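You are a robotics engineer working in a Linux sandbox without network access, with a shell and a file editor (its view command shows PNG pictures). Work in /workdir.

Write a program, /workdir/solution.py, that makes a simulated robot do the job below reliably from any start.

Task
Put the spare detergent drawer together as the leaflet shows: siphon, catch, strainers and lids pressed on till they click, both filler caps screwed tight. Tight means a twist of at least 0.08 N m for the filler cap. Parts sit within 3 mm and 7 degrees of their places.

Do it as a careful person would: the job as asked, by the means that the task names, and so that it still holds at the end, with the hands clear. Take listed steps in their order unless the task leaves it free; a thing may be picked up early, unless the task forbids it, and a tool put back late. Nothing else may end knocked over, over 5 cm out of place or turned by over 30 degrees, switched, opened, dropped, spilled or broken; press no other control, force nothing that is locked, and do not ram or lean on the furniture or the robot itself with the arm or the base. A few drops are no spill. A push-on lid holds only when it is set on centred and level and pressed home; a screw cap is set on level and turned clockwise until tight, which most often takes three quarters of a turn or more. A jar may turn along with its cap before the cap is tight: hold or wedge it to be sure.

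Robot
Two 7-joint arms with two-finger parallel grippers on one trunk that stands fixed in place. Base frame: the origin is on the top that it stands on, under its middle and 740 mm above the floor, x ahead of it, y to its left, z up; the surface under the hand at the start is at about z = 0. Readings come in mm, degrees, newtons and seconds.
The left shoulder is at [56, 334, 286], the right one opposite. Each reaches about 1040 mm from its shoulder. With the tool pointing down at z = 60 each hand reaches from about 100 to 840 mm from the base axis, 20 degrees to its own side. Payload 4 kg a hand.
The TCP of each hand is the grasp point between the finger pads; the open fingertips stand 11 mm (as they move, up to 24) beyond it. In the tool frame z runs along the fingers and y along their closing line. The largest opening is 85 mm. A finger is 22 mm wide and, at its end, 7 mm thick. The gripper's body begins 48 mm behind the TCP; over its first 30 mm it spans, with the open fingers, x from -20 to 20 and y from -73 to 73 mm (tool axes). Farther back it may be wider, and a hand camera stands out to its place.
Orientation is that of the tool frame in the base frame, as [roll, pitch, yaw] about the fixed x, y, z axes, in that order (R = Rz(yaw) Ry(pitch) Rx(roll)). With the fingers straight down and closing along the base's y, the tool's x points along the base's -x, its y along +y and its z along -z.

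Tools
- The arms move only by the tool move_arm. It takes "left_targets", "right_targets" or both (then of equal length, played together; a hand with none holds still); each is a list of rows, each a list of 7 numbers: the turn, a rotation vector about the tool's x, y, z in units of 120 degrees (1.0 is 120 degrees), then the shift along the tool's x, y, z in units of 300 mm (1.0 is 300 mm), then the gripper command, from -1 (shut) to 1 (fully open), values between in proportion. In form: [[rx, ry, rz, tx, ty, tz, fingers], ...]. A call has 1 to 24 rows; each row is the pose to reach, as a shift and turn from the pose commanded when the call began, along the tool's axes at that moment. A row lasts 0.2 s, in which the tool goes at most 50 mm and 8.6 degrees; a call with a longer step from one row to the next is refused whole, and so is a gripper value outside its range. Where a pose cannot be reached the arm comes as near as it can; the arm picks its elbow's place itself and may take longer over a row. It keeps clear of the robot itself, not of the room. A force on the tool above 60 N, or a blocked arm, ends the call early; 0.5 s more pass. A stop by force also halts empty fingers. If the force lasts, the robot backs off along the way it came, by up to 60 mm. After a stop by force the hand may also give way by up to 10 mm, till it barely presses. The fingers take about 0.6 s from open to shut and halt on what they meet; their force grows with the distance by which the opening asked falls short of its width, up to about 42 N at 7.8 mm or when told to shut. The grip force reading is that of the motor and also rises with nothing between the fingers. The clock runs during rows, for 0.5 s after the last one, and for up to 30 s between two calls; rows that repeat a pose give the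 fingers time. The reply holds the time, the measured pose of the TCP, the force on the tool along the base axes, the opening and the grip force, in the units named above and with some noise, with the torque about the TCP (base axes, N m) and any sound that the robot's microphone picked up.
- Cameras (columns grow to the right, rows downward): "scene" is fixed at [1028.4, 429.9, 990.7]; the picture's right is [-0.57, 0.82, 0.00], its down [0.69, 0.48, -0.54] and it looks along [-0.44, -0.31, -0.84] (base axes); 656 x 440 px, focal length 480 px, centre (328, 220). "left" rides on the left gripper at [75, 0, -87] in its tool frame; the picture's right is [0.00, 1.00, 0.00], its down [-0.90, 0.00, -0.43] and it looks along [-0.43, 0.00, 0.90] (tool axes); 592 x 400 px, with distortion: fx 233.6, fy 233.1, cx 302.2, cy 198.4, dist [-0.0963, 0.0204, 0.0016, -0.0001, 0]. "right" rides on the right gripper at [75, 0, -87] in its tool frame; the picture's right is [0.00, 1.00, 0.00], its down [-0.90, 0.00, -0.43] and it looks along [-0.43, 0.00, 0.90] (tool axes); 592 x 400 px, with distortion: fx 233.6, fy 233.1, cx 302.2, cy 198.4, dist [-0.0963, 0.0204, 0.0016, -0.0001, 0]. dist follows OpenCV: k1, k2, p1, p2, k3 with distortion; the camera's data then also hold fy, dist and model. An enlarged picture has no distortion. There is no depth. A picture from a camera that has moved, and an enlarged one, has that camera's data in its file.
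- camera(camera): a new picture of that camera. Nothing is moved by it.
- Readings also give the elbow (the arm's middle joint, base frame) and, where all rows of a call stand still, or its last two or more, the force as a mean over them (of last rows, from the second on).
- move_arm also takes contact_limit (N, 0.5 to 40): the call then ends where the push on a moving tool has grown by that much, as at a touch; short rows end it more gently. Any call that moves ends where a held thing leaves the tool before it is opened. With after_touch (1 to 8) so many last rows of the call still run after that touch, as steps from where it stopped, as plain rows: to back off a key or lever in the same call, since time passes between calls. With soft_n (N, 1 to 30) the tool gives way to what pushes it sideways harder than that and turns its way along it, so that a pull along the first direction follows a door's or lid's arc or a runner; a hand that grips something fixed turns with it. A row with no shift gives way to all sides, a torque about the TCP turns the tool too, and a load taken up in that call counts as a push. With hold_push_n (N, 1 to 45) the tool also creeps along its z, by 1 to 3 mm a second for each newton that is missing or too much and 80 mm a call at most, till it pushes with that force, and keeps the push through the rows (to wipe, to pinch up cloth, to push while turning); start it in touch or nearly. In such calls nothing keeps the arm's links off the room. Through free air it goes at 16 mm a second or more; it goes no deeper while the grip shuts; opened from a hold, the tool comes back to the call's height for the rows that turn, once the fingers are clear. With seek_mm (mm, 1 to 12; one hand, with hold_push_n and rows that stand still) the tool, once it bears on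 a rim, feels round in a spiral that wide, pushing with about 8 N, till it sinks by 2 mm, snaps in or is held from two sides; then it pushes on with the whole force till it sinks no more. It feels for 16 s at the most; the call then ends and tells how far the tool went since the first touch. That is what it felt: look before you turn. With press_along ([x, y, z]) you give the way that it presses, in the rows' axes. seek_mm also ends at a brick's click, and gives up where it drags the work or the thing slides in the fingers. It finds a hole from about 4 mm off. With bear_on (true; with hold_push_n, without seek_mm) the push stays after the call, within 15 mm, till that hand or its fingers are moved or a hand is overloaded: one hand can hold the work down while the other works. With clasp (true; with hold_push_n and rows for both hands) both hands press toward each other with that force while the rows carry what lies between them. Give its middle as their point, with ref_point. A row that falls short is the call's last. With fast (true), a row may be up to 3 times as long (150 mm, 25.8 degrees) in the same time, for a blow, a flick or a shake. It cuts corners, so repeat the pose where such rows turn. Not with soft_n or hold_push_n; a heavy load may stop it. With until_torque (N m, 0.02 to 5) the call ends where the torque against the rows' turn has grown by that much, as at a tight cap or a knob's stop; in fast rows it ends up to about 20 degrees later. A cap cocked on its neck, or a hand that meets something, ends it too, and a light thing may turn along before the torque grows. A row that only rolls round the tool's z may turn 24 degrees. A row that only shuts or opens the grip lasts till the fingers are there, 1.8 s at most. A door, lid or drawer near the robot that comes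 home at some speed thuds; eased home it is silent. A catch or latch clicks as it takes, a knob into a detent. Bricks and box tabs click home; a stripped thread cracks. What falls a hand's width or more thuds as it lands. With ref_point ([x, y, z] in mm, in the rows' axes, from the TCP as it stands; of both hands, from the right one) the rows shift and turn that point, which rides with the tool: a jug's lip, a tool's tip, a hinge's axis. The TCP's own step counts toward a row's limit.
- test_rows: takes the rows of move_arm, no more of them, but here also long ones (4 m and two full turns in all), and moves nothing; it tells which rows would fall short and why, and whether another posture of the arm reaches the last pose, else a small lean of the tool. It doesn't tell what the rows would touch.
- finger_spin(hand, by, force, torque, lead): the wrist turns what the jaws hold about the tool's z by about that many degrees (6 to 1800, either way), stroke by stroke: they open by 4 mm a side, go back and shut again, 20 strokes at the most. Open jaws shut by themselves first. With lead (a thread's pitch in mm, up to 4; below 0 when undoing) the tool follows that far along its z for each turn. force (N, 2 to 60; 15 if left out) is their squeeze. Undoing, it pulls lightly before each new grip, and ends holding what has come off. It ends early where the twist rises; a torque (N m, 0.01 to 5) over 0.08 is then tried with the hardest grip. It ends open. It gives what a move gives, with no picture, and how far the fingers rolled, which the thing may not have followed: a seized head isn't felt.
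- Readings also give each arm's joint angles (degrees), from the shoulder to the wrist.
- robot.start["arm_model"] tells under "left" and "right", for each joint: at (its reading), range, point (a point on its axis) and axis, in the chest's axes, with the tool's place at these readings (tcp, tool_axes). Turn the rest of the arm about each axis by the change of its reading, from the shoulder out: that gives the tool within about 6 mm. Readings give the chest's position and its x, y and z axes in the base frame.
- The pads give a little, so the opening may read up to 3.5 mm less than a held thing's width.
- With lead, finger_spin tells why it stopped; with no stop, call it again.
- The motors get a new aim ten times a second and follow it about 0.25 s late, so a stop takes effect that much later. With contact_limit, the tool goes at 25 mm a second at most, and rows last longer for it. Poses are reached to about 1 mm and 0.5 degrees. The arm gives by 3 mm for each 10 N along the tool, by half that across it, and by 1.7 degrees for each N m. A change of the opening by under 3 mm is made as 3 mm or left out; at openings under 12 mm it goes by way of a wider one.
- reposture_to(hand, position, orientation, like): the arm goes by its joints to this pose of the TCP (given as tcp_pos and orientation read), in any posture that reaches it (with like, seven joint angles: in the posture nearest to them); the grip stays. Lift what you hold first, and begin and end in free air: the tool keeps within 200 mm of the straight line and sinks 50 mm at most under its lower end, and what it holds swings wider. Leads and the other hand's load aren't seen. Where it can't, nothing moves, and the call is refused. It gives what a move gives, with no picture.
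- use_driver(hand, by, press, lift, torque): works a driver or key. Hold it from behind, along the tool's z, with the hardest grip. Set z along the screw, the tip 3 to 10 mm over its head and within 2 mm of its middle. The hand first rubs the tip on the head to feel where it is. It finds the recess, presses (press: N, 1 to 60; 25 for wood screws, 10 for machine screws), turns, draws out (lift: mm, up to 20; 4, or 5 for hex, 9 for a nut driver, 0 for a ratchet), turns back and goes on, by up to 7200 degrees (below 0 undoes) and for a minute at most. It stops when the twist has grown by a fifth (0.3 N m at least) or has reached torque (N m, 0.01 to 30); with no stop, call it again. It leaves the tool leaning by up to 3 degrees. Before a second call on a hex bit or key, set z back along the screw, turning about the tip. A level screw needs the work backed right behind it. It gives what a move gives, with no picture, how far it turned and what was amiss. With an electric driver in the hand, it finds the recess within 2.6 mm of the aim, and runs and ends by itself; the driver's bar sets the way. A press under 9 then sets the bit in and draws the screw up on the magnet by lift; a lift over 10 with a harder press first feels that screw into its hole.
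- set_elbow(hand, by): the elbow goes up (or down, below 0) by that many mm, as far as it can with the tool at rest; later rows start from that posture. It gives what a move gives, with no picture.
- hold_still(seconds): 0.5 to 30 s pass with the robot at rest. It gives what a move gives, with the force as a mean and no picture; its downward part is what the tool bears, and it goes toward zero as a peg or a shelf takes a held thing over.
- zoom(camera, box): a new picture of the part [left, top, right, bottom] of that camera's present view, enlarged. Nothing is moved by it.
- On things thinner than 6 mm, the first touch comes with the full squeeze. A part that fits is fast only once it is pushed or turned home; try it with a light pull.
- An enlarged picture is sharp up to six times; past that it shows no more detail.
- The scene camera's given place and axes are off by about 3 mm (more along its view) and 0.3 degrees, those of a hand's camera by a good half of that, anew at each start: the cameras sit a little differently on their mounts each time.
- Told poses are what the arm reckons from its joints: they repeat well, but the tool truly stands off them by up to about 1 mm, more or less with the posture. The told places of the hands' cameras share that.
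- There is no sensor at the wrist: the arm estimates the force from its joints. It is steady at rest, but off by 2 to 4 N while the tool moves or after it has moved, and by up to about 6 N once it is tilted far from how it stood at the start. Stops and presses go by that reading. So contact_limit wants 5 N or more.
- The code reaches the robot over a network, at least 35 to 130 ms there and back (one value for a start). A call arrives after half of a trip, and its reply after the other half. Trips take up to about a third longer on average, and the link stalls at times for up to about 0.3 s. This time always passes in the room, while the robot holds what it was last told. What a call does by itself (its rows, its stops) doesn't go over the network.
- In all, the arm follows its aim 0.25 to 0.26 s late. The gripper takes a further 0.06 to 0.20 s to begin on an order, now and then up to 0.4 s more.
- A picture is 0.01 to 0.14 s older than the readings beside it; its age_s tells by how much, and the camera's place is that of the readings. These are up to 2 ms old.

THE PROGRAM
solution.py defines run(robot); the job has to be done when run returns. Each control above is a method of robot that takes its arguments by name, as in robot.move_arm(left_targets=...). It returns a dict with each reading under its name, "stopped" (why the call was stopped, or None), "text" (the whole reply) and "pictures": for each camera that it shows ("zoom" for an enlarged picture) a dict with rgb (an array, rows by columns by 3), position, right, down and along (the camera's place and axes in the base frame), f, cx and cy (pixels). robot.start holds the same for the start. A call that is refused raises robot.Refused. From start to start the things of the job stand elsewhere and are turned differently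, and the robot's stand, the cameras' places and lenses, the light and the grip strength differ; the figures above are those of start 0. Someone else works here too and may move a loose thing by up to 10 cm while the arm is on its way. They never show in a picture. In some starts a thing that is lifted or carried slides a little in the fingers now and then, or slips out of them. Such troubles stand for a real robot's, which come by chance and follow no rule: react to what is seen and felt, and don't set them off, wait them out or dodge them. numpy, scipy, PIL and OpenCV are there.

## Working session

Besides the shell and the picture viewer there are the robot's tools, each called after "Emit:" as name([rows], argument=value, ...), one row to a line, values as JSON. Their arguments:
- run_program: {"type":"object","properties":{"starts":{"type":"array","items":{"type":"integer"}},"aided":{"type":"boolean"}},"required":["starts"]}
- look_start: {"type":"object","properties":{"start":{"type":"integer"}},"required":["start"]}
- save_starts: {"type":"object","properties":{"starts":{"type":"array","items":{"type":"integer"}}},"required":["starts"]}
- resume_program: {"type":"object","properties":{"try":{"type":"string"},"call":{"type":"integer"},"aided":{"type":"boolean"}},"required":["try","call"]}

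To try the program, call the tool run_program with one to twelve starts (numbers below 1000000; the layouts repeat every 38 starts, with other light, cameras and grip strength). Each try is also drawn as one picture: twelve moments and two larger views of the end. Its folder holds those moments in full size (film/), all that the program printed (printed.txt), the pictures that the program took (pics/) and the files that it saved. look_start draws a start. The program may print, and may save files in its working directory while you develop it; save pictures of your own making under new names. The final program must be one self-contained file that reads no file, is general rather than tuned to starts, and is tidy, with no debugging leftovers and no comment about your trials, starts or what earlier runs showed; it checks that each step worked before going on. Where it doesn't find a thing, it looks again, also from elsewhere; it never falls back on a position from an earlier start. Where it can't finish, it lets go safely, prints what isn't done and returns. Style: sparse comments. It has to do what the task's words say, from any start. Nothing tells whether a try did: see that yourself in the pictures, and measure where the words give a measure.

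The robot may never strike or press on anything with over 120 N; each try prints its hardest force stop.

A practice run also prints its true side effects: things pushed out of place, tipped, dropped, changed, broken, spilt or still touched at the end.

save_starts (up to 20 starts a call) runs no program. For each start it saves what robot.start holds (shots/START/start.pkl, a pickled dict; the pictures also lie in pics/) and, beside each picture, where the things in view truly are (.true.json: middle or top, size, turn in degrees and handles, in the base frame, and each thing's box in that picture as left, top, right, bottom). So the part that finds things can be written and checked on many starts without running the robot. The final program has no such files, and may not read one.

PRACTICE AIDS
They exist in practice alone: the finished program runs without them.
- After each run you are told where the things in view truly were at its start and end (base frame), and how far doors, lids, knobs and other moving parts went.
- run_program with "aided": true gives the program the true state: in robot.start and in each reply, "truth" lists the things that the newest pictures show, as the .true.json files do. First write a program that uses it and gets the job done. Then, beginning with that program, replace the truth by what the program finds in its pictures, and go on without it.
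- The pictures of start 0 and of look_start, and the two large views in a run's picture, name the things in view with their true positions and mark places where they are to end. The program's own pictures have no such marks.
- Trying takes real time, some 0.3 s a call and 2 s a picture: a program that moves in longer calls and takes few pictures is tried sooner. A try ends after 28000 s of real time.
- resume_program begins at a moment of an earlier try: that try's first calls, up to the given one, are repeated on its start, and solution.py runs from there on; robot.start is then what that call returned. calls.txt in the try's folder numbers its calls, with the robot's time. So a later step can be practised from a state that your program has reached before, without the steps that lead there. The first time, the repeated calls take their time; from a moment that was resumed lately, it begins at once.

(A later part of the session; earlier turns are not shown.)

```bash
cd /workdir && cat src/e_hand.py; cat dev/spy.py; cat dev/off.py
```

```text
# ---------------------------------------------------------------- one hand of the robot

CAMERA = pose(np.c_[Y, turn(Y, -25.5) @ -X, turn(Y, -25.5) @ Z], (75, 0, -87))


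class Trouble(Exception):
    """A step did not go as planned."""


class Refusal(Trouble):
    """The robot would not make a move."""


class Hand:
    def __init__(self, robot, name):
        start = robot.start
        self.robot, self.name, self.other = robot, name, None
        self.arm = Arm(start['arm_model'][name], pose(np.array(start['chest axes']).T, start['chest position']))
        self.lens = start['pictures'][name]
        self.mount, self.balance = np.eye(4), np.ones(3)
        self.load, self.held_width = None, 0.0
        self.fingers, self.clicks, self.calibrated = 1.0, 0, False
        self.missed = []  # poses that the hand has failed to reach
        self.read(start)
        self.aim = self.T

    def read(self, reply):
        angles, position, self.q, self.force, self.moment = (
            np.array(reply[f'{self.name}_{key}'], float)
            for key in ('orientation', 'tcp_pos', 'joint angles', 'force', 'moment'))
        self.opening = float(reply[f'{self.name}_opening'])
        self.T = pose(Rotation.from_euler('xyz', angles, degrees=True).as_matrix(), position)

    def call(self, tool, aim=None, **arguments):
        """Run a tool of the robot and keep track of the pose that it is commanded to."""
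        try:
            reply = getattr(self.robot, tool)(**arguments)
        except self.robot.Refused as refusal:
            raise Refusal(f'{tool} was refused: {refusal}')
        self.read(reply)
        self.other.read(reply)
        heard = str(reply.get('heard'))
        self.clicks += ('snap' in heard or 'click' in heard) - ('pop' in heard)
        self.aim = aim if aim is not None and not reply['stopped'] and self.is_at(aim, 1.5) else self.T
        self.check_hold()
        self.other.check_hold()
        return reply

    def check_hold(self):
        if self.load and self.opening < self.held_width - 5:
            part, self.load = self.load, None
            if part.base is self:
                part.forget()
            raise Trouble(f'the {part.name} has slipped from the {self.name} hand')

    def is_at(self, T, slack):
        return np.linalg.norm(T[:3, 3] - self.T[:3, 3]) < slack and angle_between(T, self.T) < slack

    def rows(self, T, step=40.0, stay=0):
        change = inverse(self.aim) @ T
        swing = Rotation.from_matrix(change[:3, :3]).as_rotvec(degrees=True)
        count = int(max(np.linalg.norm(change[:3, 3]) / step, np.linalg.norm(swing) / 7)) + 1
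        shares = np.minimum(np.arange(1, min(count + stay, 24) + 1) / min(count, 24), 1)
        return [[*map(float, share * np.r_[swing / 120, change[:3, 3] / 300]), self.fingers] for share in shares]

    def feel(self, T, step=40.0, stay=0, **options):
        """A straight move that may end early."""
        return self.call('move_arm', T, **{f'{self.name}_targets': self.rows(T, step, stay)}, **options)

    def move(self, T, step=40.0, **options):
        reply = self.feel(T, step, **options)
        if not reply['stopped'] and not self.is_at(T, 2):
            reply = self.feel(T, step, **options)
        self.expect(reply, T)

    def approach(self, T):
        """A move toward or among things, which ends if it meets one."""
        self.move(T, 20, contact_limit=18)

    def push(self, force, rows=7, roll=0.0, aside=0.0):
        """Press straight down with a force, perhaps rolling or shifting; the hand then still presses."""
        targets = self.rows(shifted(self.aim @ pose(turn(Z, roll)), aside), stay=rows - 1)
        return self.call('move_arm', **{f'{self.name}_targets': targets},
                         hold_push_n=force, press_along=(-self.T[2, :3]).tolist())

    def expect(self, reply, T):
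        if reply['stopped'] or not self.is_at(T, 4):
            self.missed.append(T)
            raise Trouble(f'the {self.name} hand did not arrive: {reply["stopped"] or "out of reach"}')

    def set_fingers(self, opening):
        self.fingers = float(np.clip(opening / 42.5 - 1, -1, 1))

    def grip(self, opening):
        self.set_fingers(opening)
        return self.feel(self.aim)

    def swing(self, goal, splits=5):
        """Go to a posture on a straight line in joint space, in pieces that the robot accepts."""
        shares = np.linspace(0, 1, 9)[:, None]
        path = self.q + shares * (goal - self.q)
        tools = self.arm.forward(path)[2]
        places = tools[:, :3, 3]
        bow = np.linalg.norm(places - places[0] - shares * (places[-1] - places[0]), axis=1).max()
        angles = Rotation.from_matrix(tools[-1, :3, :3]).as_euler('xyz', degrees=True)
        reply = None
        if bow < 150 and places[:, 2].min() > places[[0, -1], 2].min() - 30:
            with contextlib.suppress(Refusal):
                reply = self.call('reposture_to', tools[-1], hand=self.name, position=places[-1].tolist(),
                                  orientation=angles.tolist(), like=goal.tolist())
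        if reply:
            self.expect(reply, tools[-1])
        elif splits and np.abs(goal - self.q).max() > 15:
            self.swing(path[4], splits - 1)
            self.swing(goal, splits - 1)
        else:
            self.move(tools[-1])

    def boxes(self):
        """The gripper and its load, in the tool frame."""
        gripper = gripper_boxes(int(min(max(self.opening, 0), 85)))
        return gripper + self.load.shape.boxes.at(self.load.local, 2) if self.load else gripper

    def body(self, q):
        links, T = self.arm.links(q)
        return links + self.boxes().at(T)

    def blockers(self, q=None):
        """The shapes and poses of what the arm hides from a camera."""
        points, _, tools = self.arm.forward(self.q if q is None else q)
        T = self.T if q is None else tools[0]
        joints = [points[0, 1] * (1, 1, 0), *points[0, [1, 3, 5]], apply(T, -160 * Z)]
        limbs = [(limb_shape(round(np.linalg.norm(b - a), -1)), pose(aligned(Z, unit(b - a)), a))
                 for a, b in zip(joints, joints[1:])]
        return [(finger_shape(int(np.clip(self.opening, 0, 85))), T)] + limbs

    def look(self, points=None):
        """A picture from the hand's camera, enlarged round some points or whole."""
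        size = np.array(self.lens['rgb'].shape[1::-1], float)
        low, high = np.zeros(2), size
        if points is not None:
            local = apply(inverse(self.T @ CAMERA @ self.mount), points)
            flat = np.clip(local[:, :2] / np.maximum(local[:, 2:], 1), -1.4, 1.4)
            r2 = (flat ** 2).sum(1, keepdims=True)
            bent = flat * (1 + self.lens['dist'][0] * r2 + self.lens['dist'][1] * r2 ** 2)
            pixels = np.clip(bent * self.lens['f'] + (self.lens['cx'], self.lens['cy']), 0, size)
            half = size / 2 * max((np.ptp(pixels, axis=0) / size).max(), 1 / 6)
            middle = np.clip((pixels.min(0) + pixels.max(0)) / 2, half, size - half)
            low, high = middle - half, middle + half
        picture = self.robot.zoom(camera=self.name, box=np.r_[low, high].round(1).tolist())['pictures']['zoom']
        view = View(picture, self.mount, balance=self.balance)
        self.T = view.told @ inverse(CAMERA)
        view.blockers = self.blockers() + self.other.blockers()
        return view
import time,pickle,os,traceback,sys,base64
np.set_printoptions(precision=1,suppress=True,linewidth=200)
_LOG=open('log.txt','w'); _N=[0]; _T=[0.]; _TRUTH={}; _CALLS=[0]; _VERB=[0]
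def log(*a): print(f'{_T[0]:6.1f}',*a,file=_LOG,flush=True)
def _draw(view,items,others=()):
    im=(255*(np.clip(view.rgb,0,255)/255)**.7).astype(np.uint8)[:,:,::-1].copy()
    for shape,T in items:
        at,al,out,ln,rim=shape.edges_from(apply(inverse(T),view.eye)); at=apply(T,at)
        if not len(at): continue
        s=view.sees(at,others); px=view.project(at[s])[0]
        for (u,v),r in zip(px,rim[s]): cv2.circle(im,(int(u*16),int(v*16)),12,(0,0,255) if r else (0,255,255),-1,cv2.LINE_AA,4)
    return im
_fit=fit
def fit(shape,start,views,prior,tint=None,others=(),*a,**k):
    F=_fit(shape,start,views,prior,tint,others,*a,**k)
    fr=sys._getframe(1); th=fr.f_locals.get('thing'); up=fr.f_back if fr.f_code.co_name=='measure' else fr
    while up.f_code.co_name.startswith('<'): up=up.f_back
    who=up.f_code.co_name
    if who in _QUIET: return F
    _N[0]+=1; d=apply(F.T,shape.middle)-apply(start,shape.middle)
    log(f'   fit{_N[0]} {who} {th.name[:14] if th else ""} s={F.score:.2f} n={F.seen:.2f} d={d} r={Rotation.from_matrix(F.T[:3,:3]@start[:3,:3].T).as_rotvec(degrees=True)}'.replace('  ',' ').replace('[ ','['))
    cv2.imwrite(f'fit{_N[0]:03d}.jpg',np.hstack([_draw(v,[(shape,F.T)],others)[:399] for v in views[:2]]))
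    return F
_QUIET=("identify","calibrate","locate")
_ident=Sight.identify
def identify(self,thing,views,start,*a,**k):
    F=_ident(self,thing,views,start,*a,**k)
    if sys._getframe(1).f_code.co_name=='take':
        _N[0]+=1; log(f'   fit{_N[0]} low s={F.score:.2f} w={F.worth:.2f} d={apply(F.T,thing.shape.middle)-thing.middle}'); cv2.imwrite(f'fit{_N[0]:03d}.jpg',_draw(views[0],[(thing.shape,F.T)]))
    return F
Sight.identify=identify
_scan=Sight.scan
def scan(self,hand,whole,things,*a):
    old={t:(t.T,t.trust,t.middle) for t in things if t.known}; _scan(self,hand,whole,things,*a)
    log('   scan',hand.name,*[t.name[:11]+(':LOST' if not t.known else f':{t.trust:.2f}' if t not in old else f':{t.trust-old[t][1]:+.2f} d={t.middle-old[t][2]} a={angle_between(old[t][0]@t.kind.symmetries,t.T).min():.0f}') for t in things if t.known or t in old])
Sight.scan=scan
_KEYS={'stopped','text','time','chest position','chest axes','stops so far','pictures','truth'}
class Spy:
    def __init__(self,robot): self._r=robot; self.start=robot.start; self.Refused=robot.Refused
    def __getattr__(self,name):
        f=getattr(self._r,name)
        def g(**k):
            try: r=f(**k)
            except self.Refused as e: log('  REFUSED',name,str(e)[:200]); raise
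            _CALLS[0]+=1; _T[0]=r.get('time',_T[0])
            extra={a:b for a,b in r.items() if a not in _KEYS and not a.startswith(('left','right','stopped'))}
            if name not in('zoom','camera') and (r['stopped'] and 'by as much as was asked' not in r['stopped'] or extra): log(f'  #{_CALLS[0]}',name,str(r['stopped'] or '')[:110].replace('the force on the tool changed by as much as was asked','TOUCH').split('; the comm')[0],extra or '')
            for t in r.get('truth',[]): _TRUTH.setdefault(t['name'],{})[0]=t
            return r
        return g
_init=Job.__init__
def _ji(self,robot): _init(self,Spy(robot))
Job.__init__=_ji
_call=Hand.call
def call(self,tool,aim=None,**k):
    r=_call(self,tool,aim,**k)
    opt={a:b for a,b in k.items() if a in('contact_limit','hold_push_n','seek_mm','until_torque','by','torque','soft_n')}
    if opt and (self.load or 'hold_push_n' in opt):
        log(f'  #{_CALLS[0]}',*[f'{a[:4]}={b}' for a,b in opt.items()],'off',self.load.offset if self.load else self.T[:3,3],'F',self.force,'M',r[self.name+'_moment'],'o',self.opening)
    return r
Hand.call=call
def _all(job): return [job.leaflet]+job.things+list(job.hands)
def dump(job):
    A=_all(job)
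    def enc(v):
        return ('@',A.index(v)) if isinstance(v,(Thing,Hand)) else ('B',v.poses,v.half,np.array(v.margin)) if isinstance(v,Boxes) else [enc(x) for x in v] if isinstance(v,list) else v
    skip=('seat','entry','play','kind','shape','robot','arm','lens','hands','things','parts','room','fixtures','mast')
    st=[{k:enc(v) for k,v in vars(o).items() if k not in skip} for o in A+[job.room,job]]
    s={k:v for k,v in job.robot.start.items() if k not in('pictures','truth')}
    s['pictures']={c:{k:(v.shape if k=='rgb' else v) for k,v in p.items()} for c,p in job.robot.start['pictures'].items()}
    pickle.dump((st,s,_CALLS[0]),open(f'state{_CALLS[0]:04d}.pkl','wb'))
def restore(robot,blob):
    st,s,_CALLS[0]=pickle.loads(base64.b64decode(blob))
    for p in s['pictures'].values(): p['rgb']=np.zeros(p['rgb'],np.uint8)
    robot.start=s; job=Job(robot); A=_all(job)
    def dec(v):
        if isinstance(v,tuple) and len(v) and isinstance(v[0],str): return A[v[1]] if v[0]=='@' else Boxes(*v[1:]) if v[0]=='B' else v
        return [dec(x) for x in v] if isinstance(v,list) else v
    for o,d in zip(A+[job.room,job],st): vars(o).update({k:dec(v) for k,v in d.items() if k not in('seat','entry','play')})
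    return job
def _wrap(name,save):
    f=getattr(Job,name)
    def g(self,*a,**k):
        if save: dump(self)
        log(f'#{_CALLS[0]}',name,*[x.name for x in a if hasattr(x,'name')],*[f'cost {x.cost:.0f} {x.take.hand.name}' for x in a if isinstance(x,Leg)]); return f(self,*a,**k)
    setattr(Job,name,g)
for _n in('is_tight','take','work_free','hand_over','set_down','insert','make_way','slide_drawer','withdraw','press','press_on_top','screw','search','recover','survey','inspect'):
    if hasattr(Job,_n): _wrap(_n,_n not in('make_way','is_tight','press','press_on_top','screw'))
_ti=Trouble.__init__
def _tr(self,*a): log('  TROUBLE',*a); Exception.__init__(self,*a)
Trouble.__init__=_tr
# offline restore of a saved state: job=state('runs/013_start22/state0070.pkl')
exec(open('/workdir/dev/lib.py').read())
import base64
os.makedirs('/tmp/w',exist_ok=True); os.chdir('/tmp/w'); exec(open('/workdir/dev/spy.py').read()); os.chdir('/workdir')
def dump(job): pass
def log(*a): print(*a)
class FakeRobot:
    class Refused(Exception): pass
def state(path): return restore(FakeRobot(),base64.b64encode(open(path,'rb').read()))
import functools
@functools.cache
def picmap(r):
    calls=[int(l.split()[0]) for l in open(r+'/calls.txt') if 'zoom' in l]
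    fs=sorted(glob.glob(r+'/pics/*_zoom.json'),key=lambda f:int(f.split('/')[-1].split('_')[0]))
    return dict(zip(calls[::-1],fs[::-1]))
def pic(r,n):
    f=picmap(r)[n]; d=json.load(open(f)); d['rgb']=cv2.imread(f[:-4]+'png')[:,:,::-1]; return d
```

```bash
cd /workdir && cat > dev/e17.py <<'EOF'
def run(robot):
    job=Job(robot)
    for hand in job.hands:
        hand.set_fingers(85); hand.feel(shifted(hand.T, max(420 - hand.T[2, 3], 0) * Z)); hand.balance = table_balance(hand.look())
    job.find_large()
    n=job.leaflet.T[:3,1]; print('leaflet',job.leaflet.T[:3,3],n)
    hand=max(job.hands,key=lambda h:-h.arm.shoulder@n)
    q=hand.q.copy()
    az=np.degrees(np.arctan2(n[1],n[0]))
    best=None
    for q1 in range(-170,171,5):
        for q5 in range(-90,91,10):
            for q6 in (-30,-15,15):
              for q7 in range(-170,171,20):
                qq=np.array([q1,-25,0,110,q5,q6,q7],float)
                if abs(q1+az)>12: continue
                T=hand.arm.forward(qq)[2][0]@CAMERA
                c=T[:3,2]@unit(n+0.25*Z)*3-T[2,1]
                if best is None or c>best[0]: best=c,qq
    goal=best[1]; goal[1]=-50; goal[3]=125
    T=hand.arm.forward(goal)[2][0]; print(hand.name,goal,T[:3,3],job.room.gap(hand,goal[None],job.room.tall()))
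    way=job.room.route(hand,goal)
    if way is None:
        goal=best[1].copy(); goal[1]=-25; goal[3]=110; way=job.room.route(hand,goal)
    for p in way: hand.swing(p)
    r=robot.camera(camera=hand.name)
    cv2.imwrite('wall.png',r['pictures'][hand.name]['rgb'][:,:,::-1]); p=r['pictures'][hand.name]; print({k:v for k,v in p.items() if k!='rgb'})
EOF
python3 dev/build.py dev/e17.py
```

```text
(no output)
```

Emit:
run_program(starts=[184,183,181,206], aided=true)

```text
start 184: the program ran to its end; ended at 28 s after 12 calls; force stops 0; side effects: none; picture: runs/040_start184/film.png
truly, at the start (base frame, mm): detergent drawer tray middle [395.0, -156.0, 23.0], turned -37.0 degrees; powder flap middle [61.0, 114.0, 32.0], turned 74.0 degrees; drawer front middle [440.0, -561.0, 37.0], turned 81.0 degrees; detergent tank middle [242.0, -100.0, 30.0], turned -48.0 degrees; softener tank middle [455.0, -366.0, 30.0], turned -36.0 degrees; siphon cap middle [551.0, -246.0, 11.0], turned 147.0 degrees; release catch middle [110.0, -246.0, 9.0], turned 21.0 degrees; strainer middle [210.0, -274.0, 9.0], turned 120.0 degrees; detergent tank lid middle [210.0, -17.0, 11.0], turned -40.0 degrees; filler cap middle [138.0, 32.0, 8.0], turned 111.0 degrees; strainer middle [298.0, -317.0, 9.0], turned 135.0 degrees; softener tank lid middle [697.0, -419.0, 11.0], turned 74.0 degrees; filler cap middle [379.0, -467.0, 8.0], turned -109.0 degrees; leaflet middle [565.0, 16.0, 133.0], turned -46.0 degrees; catch block middle [211.0, 112.0, 9.0], turned -45.0 degrees
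truly, at the end (base frame, mm): detergent drawer tray middle [395.0, -156.0, 23.0], turned -37.0 degrees; powder flap middle [61.0, 114.0, 32.0], turned 74.0 degrees; drawer front middle [440.0, -561.0, 37.0], turned 81.0 degrees; detergent tank middle [242.0, -100.0, 30.0], turned -48.0 degrees; softener tank middle [455.0, -366.0, 30.0], turned -36.0 degrees; siphon cap middle [551.0, -246.0, 11.0], turned 147.0 degrees; release catch middle [110.0, -246.0, 9.0], turned 21.0 degrees; strainer middle [210.0, -274.0, 9.0], turned 120.0 degrees; detergent tank lid middle [210.0, -17.0, 11.0], turned -40.0 degrees; filler cap middle [138.0, 32.0, 8.0], turned 111.0 degrees; strainer middle [298.0, -317.0, 9.0], turned 135.0 degrees; softener tank lid middle [697.0, -419.0, 11.0], turned 74.0 degrees; filler cap middle [379.0, -467.0, 8.0], turned -109.0 degrees; leaflet middle [565.0, 16.0, 133.0], turned -46.0 degrees
leaflet [5.66759732e+02 1.83975971e+01 7.24012044e-03] [ 0.72451537  0.68925374 -0.00260069]
right [ -35.  -50.    0.  125.   60.  -30. -110.] [ 317.99328031 -345.44130848  781.48536575] [15.3524583]
{'position': array([ 210.2, -382.2,  792.9]), 'right': array([ 0.2126, -0.8007, -0.56  ]), 'down': array([ 0.0026,  0.5736, -0.8192]), 'along': array([0.9771, 0.1727, 0.1241]), 'f': 233.6, 'cx': 302.2, 'cy': 198.4, 'fy': 233.1, 'dist': array([-0.0963,  0.0204,  0.0016, -0.0001,  0.    ]), 'model': 'radial', 'age_s': 0.044}

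start 183: the program crashed; ended at 4 s after 7 calls; force stops 0; side effects: none; picture: runs/040_start183/film.png
truly, at the start (base frame, mm): detergent drawer tray middle [309.0, -77.0, 23.0], turned -92.0 degrees; powder flap middle [91.0, 35.0, 32.0], turned 48.0 degrees; drawer front middle [473.0, -158.0, 37.0], turned 92.0 degrees; detergent tank middle [460.0, 94.0, 30.0], turned -180.0 degrees; softener tank middle [212.0, -236.0, 30.0], turned 97.0 degrees; siphon cap middle [100.0, -227.0, 11.0], turned 114.0 degrees; release catch middle [315.0, 102.0, 9.0], turned 30.0 degrees; strainer middle [219.0, 45.0, 9.0], turned -178.0 degrees; detergent tank lid middle [169.0, 222.0, 11.0], turned 103.0 degrees; filler cap middle [414.0, 287.0, 8.0], turned 8.0 degrees; strainer middle [360.0, -223.0, 9.0], turned -99.0 degrees; softener tank lid middle [402.0, -511.0, 11.0], turned 58.0 degrees; filler cap middle [309.0, -310.0, 8.0], turned -16.0 degrees; leaflet middle [645.0, -150.0, 133.0], turned -91.0 degrees; catch block middle [428.0, 230.0, 9.0], turned -90.0 degrees; dish brush middle [648.0, 430.0, 20.0], turned -82.0 degrees
truly, at the end (base frame, mm): detergent drawer tray middle [309.0, -77.0, 23.0], turned -92.0 degrees; powder flap middle [91.0, 35.0, 32.0], turned 48.0 degrees; drawer front middle [473.0, -158.0, 37.0], turned 92.0 degrees; detergent tank middle [460.0, 94.0, 30.0], turned -180.0 degrees; softener tank middle [212.0, -236.0, 30.0], turned 97.0 degrees; siphon cap middle [100.0, -227.0, 11.0], turned 114.0 degrees; release catch middle [315.0, 102.0, 9.0], turned 30.0 degrees; strainer middle [219.0, 45.0, 9.0], turned -178.0 degrees; detergent tank lid middle [169.0, 222.0, 11.0], turned 103.0 degrees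; filler cap middle [414.0, 287.0, 8.0], turned 8.0 degrees; strainer middle [360.0, -223.0, 9.0], turned -99.0 degrees; softener tank lid middle [402.0, -511.0, 11.0], turned 58.0 degrees; filler cap middle [309.0, -310.0, 8.0], turned -16.0 degrees; leaflet middle [645.0, -150.0, 133.0], turned -91.0 degrees; catch block middle [428.0, 230.0, 9.0], turned -90.0 degrees
Traceback (most recent call last):
  File "solution.py", line 2155, in run
    n=job.leaflet.T[:3,1]; print('leaflet',job.leaflet.T[:3,3],n)
      ~~~~~~~~~~~~~^^^^^^
TypeError: 'NoneType' object is not subscriptable

start 181: the program ran to its end; ended at 25 s after 14 calls; force stops 0; side effects: none; picture: runs/040_start181/film.png
truly, at the start (base frame, mm): detergent drawer tray middle [288.0, 268.0, 23.0], turned -87.0 degrees; powder flap middle [544.0, 557.0, 32.0], turned -159.0 degrees; drawer front middle [396.0, 66.0, 37.0], turned 74.0 degrees; detergent tank middle [356.0, 448.0, 30.0], turned -117.0 degrees; softener tank middle [113.0, 111.0, 30.0], turned 98.0 degrees; siphon cap middle [309.0, 12.0, 11.0], turned -69.0 degrees; release catch middle [426.0, 609.0, 9.0], turned 16.0 degrees; strainer middle [135.0, 613.0, 9.0], turned -136.0 degrees; detergent tank lid middle [10.0, 508.0, 11.0], turned -41.0 degrees; filler cap middle [207.0, 414.0, 8.0], turned 22.0 degrees; strainer middle [340.0, -119.0, 9.0], turned 78.0 degrees; softener tank lid middle [171.0, -158.0, 11.0], turned -169.0 degrees; filler cap middle [249.0, -149.0, 8.0], turned 52.0 degrees; catch block middle [378.0, 580.0, 9.0], turned -90.0 degrees; leaflet middle [566.0, 282.0, 133.0], turned -90.0 degrees; dish brush middle [598.0, 780.0, 20.0], turned -82.0 degrees
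truly, at the end (base frame, mm): detergent drawer tray middle [288.0, 268.0, 23.0], turned -87.0 degrees; powder flap middle [544.0, 557.0, 32.0], turned -159.0 degrees; drawer front middle [396.0, 66.0, 37.0], turned 74.0 degrees; detergent tank middle [356.0, 448.0, 30.0], turned -117.0 degrees; softener tank middle [113.0, 111.0, 30.0], turned 98.0 degrees; siphon cap middle [309.0, 12.0, 11.0], turned -69.0 degrees; release catch middle [426.0, 609.0, 9.0], turned 16.0 degrees; detergent tank lid middle [10.0, 508.0, 11.0], turned -41.0 degrees; filler cap middle [207.0, 414.0, 8.0], turned 22.0 degrees; strainer middle [340.0, -119.0, 9.0], turned 78.0 degrees; softener tank lid middle [171.0, -158.0, 11.0], turned -169.0 degrees; filler cap middle [249.0, -149.0, 8.0], turned 52.0 degrees
leaflet [ 5.67963865e+02  2.80424094e+02 -1.69044052e-03] [ 0.99999697 -0.00201384 -0.00141665]
left [ -5. -50.   0. 125.  10. -30. -10.] [262.53988799 319.31717739 854.15368295] [1.42099389]
{'position': array([148. , 319.5, 846.4]), 'right': array([ 0.0102, -0.9989, -0.0455]), 'down': array([ 0.3236,  0.0464, -0.9451]), 'along': array([ 0.9461, -0.0051,  0.3237]), 'f': 233.6, 'cx': 302.2, 'cy': 198.4, 'fy': 233.1, 'dist': array([-0.0963,  0.0204,  0.0016, -0.0001,  0.    ]), 'model': 'radial', 'age_s': 0.033}

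start 206: the program ran to its end; ended at 24 s after 14 calls; force stops 0; side effects: none; picture: runs/040_start206/film.png
truly, at the start (base frame, mm): detergent drawer tray middle [296.0, -173.0, 23.0], turned -87.0 degrees; powder flap middle [261.0, 140.0, 32.0], turned -27.0 degrees; drawer front middle [397.0, -555.0, 37.0], turned 13.0 degrees; detergent tank middle [316.0, -33.0, 30.0], turned 92.0 degrees; softener tank middle [326.0, -352.0, 30.0], turned -32.0 degrees; siphon cap middle [277.0, -472.0, 11.0], turned -137.0 degrees; release catch middle [629.0, 53.0, 9.0], turned 140.0 degrees; strainer middle [61.0, -177.0, 9.0], turned 87.0 degrees; detergent tank lid middle [352.0, 51.0, 11.0], turned -87.0 degrees; filler cap middle [220.0, 208.0, 8.0], turned 102.0 degrees; strainer middle [219.0, -402.0, 9.0], turned 32.0 degrees; softener tank lid middle [78.0, -484.0, 11.0], turned -174.0 degrees; filler cap middle [444.0, -355.0, 8.0], turned 129.0 degrees; leaflet middle [600.0, -253.0, 133.0], turned -86.0 degrees; catch block middle [428.0, 130.0, 9.0], turned -90.0 degrees; dish brush middle [648.0, 330.0, 20.0], turned -82.0 degrees
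truly, at the end (base frame, mm): detergent drawer tray middle [296.0, -173.0, 23.0], turned -87.0 degrees; powder flap middle [261.0, 140.0, 32.0], turned -27.0 degrees; drawer front middle [397.0, -555.0, 37.0], turned 13.0 degrees; detergent tank middle [316.0, -33.0, 30.0], turned 92.0 degrees; softener tank middle [326.0, -352.0, 30.0], turned -32.0 degrees; siphon cap middle [277.0, -472.0, 11.0], turned -137.0 degrees; release catch middle [629.0, 53.0, 9.0], turned 140.0 degrees; strainer middle [61.0, -177.0, 9.0], turned 87.0 degrees; detergent tank lid middle [352.0, 51.0, 11.0], turned -87.0 degrees; filler cap middle [220.0, 208.0, 8.0], turned 102.0 degrees; strainer middle [219.0, -402.0, 9.0], turned 32.0 degrees; softener tank lid middle [78.0, -484.0, 11.0], turned -174.0 degrees; filler cap middle [444.0, -355.0, 8.0], turned 129.0 degrees; catch block middle [428.0, 130.0, 9.0], turned -90.0 degrees
leaflet [ 6.00662769e+02 -2.47997413e+02  3.61869938e-03] [ 0.99789688  0.06481068 -0.00118343]
right [  0. -50.   0. 125.  10. -30. -10.] [ 260.91083411 -301.76609379  854.00152096] [0.30152475]
{'position': array([ 146.9, -311.2,  846.7]), 'right': array([ 0.0828, -0.9955,  0.0465]), 'down': array([ 0.3254, -0.0171, -0.9454]), 'along': array([0.9419, 0.0934, 0.3226]), 'f': 233.6, 'cx': 302.2, 'cy': 198.4, 'fy': 233.1, 'dist': array([-0.0963,  0.0204,  0.0016, -0.0001,  0.    ]), 'model': 'radial', 'age_s': 0.025}
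```

```bash
cd /workdir && python3 mont.py v/m.png 2 1 runs/040_start184/wall.png runs/040_start181/wall.png runs/040_start206/wall.png runs/040_start183/pics/000_scene.png
```

```text
(no output)
```

View /workdir/v/m.png

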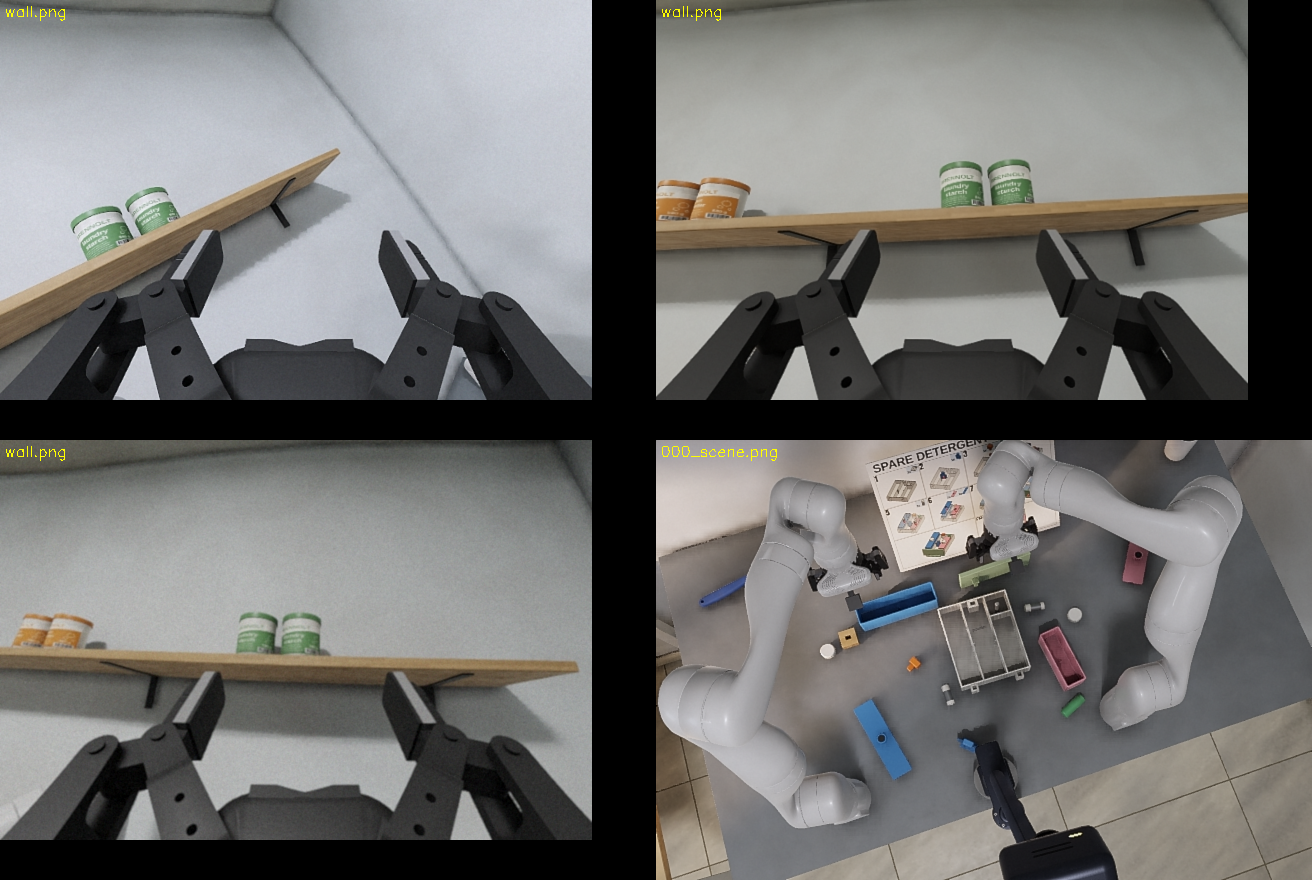

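```bash
cd /workdir && cat src/i_job.py
```

```text
# ---------------------------------------------------------------- the job

class Job(Sight):
    def close_on(self, hand, part, width, sure=Z):
        """Grip a part whose place is known best along the tool's direction sure."""
        hand.grip(0)
        if not width - 4 < hand.opening < width + 2.5:
            closed = hand.opening
            hand.grip(max(closed, width) + 2 * PLAY)
            raise Trouble(f'the fingers closed to {closed:.0f} mm on the {part.name}')
        part.put(part.T, hand)
        hand.load, hand.held_width = part, hand.opening
        part.gripped, part.sure, part.mishaps = part.local, unit(sure * (1, 0, 1)), 0

    def let_go(self, hand, base=None):
        part, hand.load = hand.load, None
        if part.base is hand:
            part.put(part.T, base)
        hand.grip(hand.opening + 2 * PLAY)

    def free_height(self, hand, tool, top):
        """How far above a tool pose the hand and its load are still well clear of everything."""
        heights = np.arange(0, top, 3.0)
        boxes = hand.boxes().at(shifted(np.tile(tool, (len(heights), 1, 1)), heights[:, None] * Z))
        near = (boxes.gap(self.room.obstacles()) < 6) | (lowest(boxes) < 10)
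        return heights[near].max(initial=0) + 3

    def take(self, part, leg):
        """Pick a part up; if it lies otherwise than planned for, only note how it lies."""
        take, i = leg.take, leg.index
        hand, width, rise = take.hand, take.grasps.widths[i], take.rise[i]
        planned = part.T @ take.turn[i]

        def lying():
            turns = part.T @ part.kind.symmetries
            return turns[angle_between(turns, planned).argmin()]

        def tool(height=0.0):
            return shifted(lying() @ take.grasps.poses[i], height * Z)

        self.travel(hand, tool(rise), take.q[i], tool())
        hand.grip(width + 2 * PLAY)
        if part.base is None:
            self.scan(hand, hand.look(), [part])
        if not part.known or not hand.is_at(tool(rise), 10):
            return
        hand.move(tool(rise))
        height = self.free_height(hand, tool(), rise)
        hand.approach(tool(height))
        found = self.identify(part, [hand.look(around(part.shape, part.T, 12))], part.T, 0.6)
        if found.worth < 0.15 and found.score < self.SHARP:
            raise Trouble(f'the {part.name} is no longer where it was')
        part.put(found.T)
        if not hand.is_at(tool(height), 15):
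            return self.rise(hand)
        hand.approach(tool(height))
        if gripper_boxes(width).at(tool()).gap(self.room.obstacles(part))[0] < -0.5:
            hand.grip(width + 2 * LEAST_PLAY)
        hand.move(tool(), contact_limit=12)
        self.close_on(hand, part, width, hand.T[2, :3])
        self.rise(hand)
        self.check_load(hand)

    def roomier_place(self, part, planner):
        """The twist that takes a part that is hemmed in to where a hand can take it, or else toward more room."""
        obstacles, choices = self.room.obstacles(part), []
        now = part.shape.boxes.at(part.T).gap(obstacles)[0]
        for bearing, by, swing in itertools.product(range(0, 360, 20), (12, 28, 50), range(-40, 41, 20)):
            twist = np.r_[by * turn(Z, bearing) @ X, np.radians(swing) * Z]
            way = part.shape.boxes.at(np.array([twisted(part.T, share * twist, part.middle) for share in (0.3, 0.65, 1)]))
            gaps = np.minimum(way.gap(obstacles, 30.0), self.room.wall_gap(way))
            if gaps.min() > min(now, 0) - 1:
                choices.append((0.1 * by + 0.1 * abs(swing) - gaps[-1], twist))
        if not choices:
            raise Trouble(f'the {part.name} is wedged in')
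        twists = [twist for _, twist in sorted(choices, key=lambda choice: choice[0])]
        return next((twist for twist in twists[:50:2] if feasible(planner.at_rest(twisted(part.T, twist, part.middle)))), twists[0])

    def work_free(self, part, planner):
        """Drag a part that neither hand can take, with the shut fingertips on top of it."""
        middle, T, twist = part.middle, part.T, self.roomier_place(part, planner)
        top = middle + (part.shape.boxes.at(T).beyond(Z[None])[0, 0] - middle[2]) * Z
        tools = [pose(turn(Z, yaw) @ turn(Y, 180 + lean), top) @ pose(p=-(fingertip(0) + 4) * Z)
                 for yaw in range(0, 360, 30) for lean in (0, -25, 25)]
        touches = Grasps((inverse(T) @ tool, 0, 0.0) for tool in tools)
        offer = min((Offers(self.room, hand, part, T, touches, 0.1) for hand in self.hands), key=lambda offer: offer.cost.min())
        if not feasible([offer]):
            part.forget()
            raise Trouble(f'neither hand can get at the {part.name}')
        hand, i = offer.hand, offer.cost.argmin()
        tool = T @ offer.turn[i] @ touches.poses[i]
        self.travel(hand, shifted(tool, offer.rise[i] * Z), offer.q[i], tool)
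        hand.grip(0)
        part.tumbled = True
        self.scan(hand, hand.look(), [part])
        if part.known and np.abs(part.middle - middle).max() < 4 and np.abs(part.T[2, 2] - T[2, 2]) < 0.15:
            hand.approach(shifted(tool, 8 * Z))
            hand.feel(shifted(tool, (middle[2] - top[2] - 8) * Z), 2, contact_limit=6)
            hand.feel(twisted(hand.aim, twist, middle), 4, hold_push_n=8, press_along=(-hand.T[2, :3]).tolist())
            self.rise(hand)
            self.scan(hand, hand.look(), [part])

    def hand_over(self, part, meeting):
        first, second = part.base, part.base.other

        def tool(distance):
            return part.T @ meeting.grasp @ pose(p=-distance * Z)

        self.travel(first, meeting.giving, meeting.first)
        self.check_load(first)
        self.travel(second, tool(70), meeting.second)
        second.grip(meeting.width + 2 * PLAY)
        start = second.aim
        try:
            for distance in (70, 28):
                if distance < 70:
                    second.approach(tool(distance))
                views = [second.look(around(part.shape, part.T, 8))]
                found = self.measure(part, views, spread(1.2, 0.7))
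                if found.score < 0.35:
                    raise Trouble(f'the {second.name} hand does not see the {part.name}')
                self.note_hold(part, found, views)
            second.move(tool(0), contact_limit=10)
            self.close_on(second, part, meeting.width)
        except Trouble:
            second.feel(start, 20)
            raise
        self.let_go(first)
        first.move(first.aim @ pose(p=-70 * Z), 20)
        self.check_load(second)

    def set_down(self, part, leg):
        hand, give = part.base, leg.give

        def tool(height=0.0):
            return shifted(leg.target @ give.turn[0] @ inverse(part.local), height * Z)

        self.travel(hand, tool(give.rise[0]), give.q[0], tool())
        hand.approach(tool(self.free_height(hand, tool(), give.rise[0]) + 10))
        hand.feel(tool(-4), 3, contact_limit=6)
        self.let_go(hand)
        part.put(leg.target)
        self.rise(hand)

    def feel_in(self, hand, part, tool):
        """Dip the part at likely spots round its reckoned seat until it gets past the rim."""
        seat, ahead = part.home[:3, :3], hand.T[:3, 0] * (1, 1, 0)
        random = np.random.default_rng(0)
        guesses = random.normal(size=(900, 2)) * 0.7 + random.normal(size=(900, 1)) * 0.8 * (unit(ahead) @ seat)[:2]
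        guesses = np.r_[[[0, 0]], guesses[:700], np.clip(2.2 * guesses[700:], -4.5, 4.5)]
        chances = np.ones(len(guesses))
        nearness = np.exp(-(((guesses[:, None] - guesses) / part.play) ** 2).sum(-1) / 2)
        for attempt in range(20):
            spot = seat[:, :2] @ guesses[(nearness @ chances).argmax() if attempt else 0]
            hand.move(shifted(tool(part.entry + 2.5), spot), 6, **({} if attempt else {'contact_limit': 18}))
            hand.feel(shifted(tool(part.entry - 4), spot), 1.2, contact_limit=6)
            if part.offset[2] < part.entry - 3:
                return
            chances *= 1 - 0.95 * np.exp(-(((guesses - part.offset[:2]) / part.play) ** 4).sum(-1))
        raise Trouble(f'the {part.name} does not go into its place')

    def press(self, hand, clicks):
        """Push harder and harder until there is a click, making up for the arm's giving way sideways."""
        start, rest = hand.T[:3, 3], hand.force
        inward = (hand.arm.shoulder - start) * (1, 1, 0) / 750
        aside, per_newton = np.zeros(3), 0.2 * inward * (inward @ inward)
        for force in (12, 20, 28, 36, 45):
            if hand.clicks > clicks:
                break
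            hand.push(force, aside=force * per_newton - aside)
            aside = force * per_newton
            per_newton = (aside + ((hand.force - rest) / 6 + start - hand.T[:3, 3]) * (1, 1, 0)) / force
        if hand.clicks <= clicks:
            hand.feel(shifted(hand.aim, -2.5 * Z), 0.5, 3)
        hand.push(8, 4, aside=-0.75 * aside)
        return hand.clicks > clicks

    def press_on_top(self, hand, part, clicks):
        """Press a part that stands in its seat with the shut fingertips."""
        top = apply(part.home, part.shape.high * Z)
        self.rise(hand, top[2] + 20)
        hand.grip(0)
        tip = apply(hand.T, (-9 * np.clip(4 * hand.T[2, 0], -1, 1), 0, fingertip(0)))
        over = shifted(hand.T, top - tip)
        hand.approach(shifted(over, 10 * Z))
        hand.feel(shifted(over, -4 * Z), 2, contact_limit=6)
        return self.press(hand, clicks)

    def is_tight(self, hand):
        """Grip the cap, pin the drawer to the table through it and feel whether the cap resists turning."""
        hand.grip(0)
        hand.push(15, 5)
        start = hand.moment[2]
        for _ in range(6):
            hand.push(15, 3, 2)
            if hand.moment[2] - start > 0.35:
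                break
        tight = hand.moment[2] - start > 0.35
        hand.push(1, 4)
        return tight

    def screw(self, hand, part):
        self.let_go(hand, part.parent)
        for _ in range(7):
            reply = hand.call('finger_spin', hand=hand.name, by=180, torque=0.06, lead=3)
            hand.set_fingers(hand.opening)
            self.check_drawer(hand, part)
            if reply['stopped']:
                tight = self.is_tight(hand)
                hand.grip(hand.opening + 2 * PLAY)
                if tight:
                    return
        raise Trouble(f'the {part.name} does not get tight')

    def insert(self, part, give):
        """Put a held part in its place; if things stand otherwise than planned for, only note how."""
        hand, rise = part.base, give.rise[0]

        def tool(height=0.0):
            return shifted(part.home @ give.turn[0], height * Z) @ inverse(part.local)

        if part.joint == 'screw':
            sweep = hand.boxes().at(tool() @ part.kind.symmetries[::2]).flat()
            if sweep.gap(self.room.other_arm(hand, 20))[0] < 0:
                self.make_way(hand.other, sweep)
        self.travel(hand, tool(rise), give.q[0], tool())
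        for close in (False, True):
            if close:
                hand.move(tool(rise))
                hand.approach(tool(self.free_height(hand, tool(), rise)))
            before = tool()
            self.check_load(hand)
            self.check_drawer(hand, part)
            if np.linalg.norm((tool() - before)[:3, 3]) > 12 or angle_between(tool(), before) > 8:
                return self.rise(hand)
        clicks = hand.clicks
        self.feel_in(hand, part, tool)
        hand.feel(shifted(hand.aim, -(part.offset[2] + 1) * Z), 4, contact_limit=8)
        if part.joint == 'screw':
            self.screw(hand, part)
        elif part.joint == 'click':
            self.press(hand, clicks)
            self.let_go(hand, part.parent)
            part.put(part.home, part.parent)
            if hand.clicks <= clicks and not self.press_on_top(hand, part, clicks):
                raise Trouble(f'the {part.name} does not click')
        else:
            if part.offset[2] > 2:
                hand.push(12)
                hand.push(1, 5)
            if part.offset[2] > 3.5:
                raise Trouble(f'the {part.name} sticks on its way in')
            self.let_go(hand, part.parent)
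        part.put(part.home, part.parent)
        part.fast, part.tumbled = True, False
        self.rise(hand, 130)
        self.check_drawer(hand, part)
        if part.joint == 'loose':
            views = [hand.look(around(part.shape, part.T, 10))]
            if self.measure(part, views, spread((0.7, 0.7, 2), 1)).score < 0.2:
                part.forget()
                raise Trouble(f'the {part.name} has not stayed in its place')

    def better_place(self, waiting):
        """A pose near the drawer's own at which the hands can reach the seats of some parts."""
        tray, now = self.tray, self.tray.T
        built, drawer = self.built()
        seats = apply(inverse(now), [apply(part.home, part.shape.middle) for part in waiting])
        shoulders, obstacles, choices = np.array([hand.arm.shoulder for hand in self.hands]), self.room.obstacles(*built), []
        for bearing, by, swing in itertools.product(range(0, 360, 20), (20, 40, 65, 90), range(-27, 28, 9)):
            twist = np.r_[by * turn(Z, bearing) @ X, np.radians(swing) * Z]
            way = np.array([twisted(now, share * twist, now[:3, 3]) for share in (0.35, 0.7, 1)])
            radii = np.linalg.norm((apply(way[-1], seats)[:, None] - shoulders)[..., :2], axis=-1)
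            room = np.minimum(radii - 245, 715 - radii).max(1).min()
            if drawer.boxes.at(way).gap(obstacles).min() > 2:
                choices.append((0.15 * by + 0.2 * abs(swing) - min(room, 13), way[-1]))
        for _, T in sorted(choices, key=lambda choice: choice[0])[:40]:
            tray.put(T)
            good = all(Planner(self.room, part).can_seat() for part in waiting)
            tray.put(now)
            if good:
                return T
        raise Trouble(f'the place of the {waiting[0].name} is out of reach')

    def slide_drawer(self):
        """Slide the drawer a little by its flap, away from the arm that it stands too close to."""
        flap = self.parts[0]
        target = self.better_place([part for part in self.parts if not part.fast])
        take = min(Planner(self.room, flap).at_rest(flap.T), key=lambda offer: offer.cost.min())
        hand, i = take.hand, take.cost.argmin()
        if not flap.fast or not np.isfinite(take.cost[i]):
            raise Trouble('the drawer cannot be slid')

        def tool(height=0.0):
            return shifted(flap.T @ take.turn[i] @ take.grasps.poses[i], height * Z)

        self.travel(hand, tool(take.rise[i]), take.q[i], tool())
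        hand.grip(take.grasps.widths[i] + 2 * PLAY)
        self.check_drawer(hand, flap)
        hand.move(tool(take.rise[i]))
        hand.move(tool(), contact_limit=12)
        hand.grip(0)
        self.tray.put(target)
        hand.feel(tool(), 3, contact_limit=20)
        hand.grip(take.grasps.widths[i] + 2 * PLAY)
        self.rise(hand, 130)
        self.check_drawer(hand, flap)

    def recover(self, part):
        """After a step has gone wrong: see who still holds what, and get the hands clear."""
        part.mishaps += 1
        for hand in self.hands:
            with contextlib.suppress(Trouble):
                if hand.load:
                    hand.feel(hand.aim, stay=3)
            with contextlib.suppress(Trouble):
                self.rise(hand)

    def bring(self, part):
        """Take the steps that get a part into its place, and others where they fail."""
        failures = 0
        for _ in range(40):
            if part.fast:
                return
            try:
                if not part.known:
                    part.tumbled = True
                    self.search([part], part.last_seen * (1, 1, 0), 130, (200, 330))
                held, planner = part.base in self.hands, Planner(self.room, part, failures)
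                if not held and not planner.can_seat():
                    self.slide_drawer()
                    continue
                if not feasible(planner.takes):
                    self.work_free(part, planner)
                    continue
                leg = planner.next_leg(held and part.mishaps > 1)
                if not held:
                    self.take(part, leg)
                elif leg.meeting:
                    self.hand_over(part, leg.meeting)
                elif leg.target is not None:
                    self.set_down(part, leg)
                else:
                    self.insert(part, leg.give)
            except Trouble:
                failures += 1
                if failures > 12:
                    raise
                self.recover(part)
        raise Trouble(f'the {part.name} does not get to its place')

    def withdraw(self):
        """Set down what is still held and get the hands clear."""
        for hand in self.hands:
            with contextlib.suppress(Trouble):
                leg = hand.load and Planner(self.room, hand.load).next_leg(by_table=True)
                if leg and leg.target is not None:
                    self.set_down(hand.load, leg)
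            with contextlib.suppress(Trouble):
                if hand.load:
                    hand.feel(shifted(hand.aim, -lowest(hand.boxes().at(hand.T))[0] * Z), contact_limit=6)
                    self.let_go(hand)
                self.rise(hand, 130)


def run(robot):
    job = Job(robot)
    try:
        job.survey()
        for part in job.parts:
            job.bring(part)
    except Trouble as trouble:
        print(f'Stopped: {trouble}.')
    job.withdraw()
    undone = [part.name for part in job.parts if not part.fast]
    print('Not done: ' + ', '.join(undone) + '.' if undone else 'The drawer is put together.')
```

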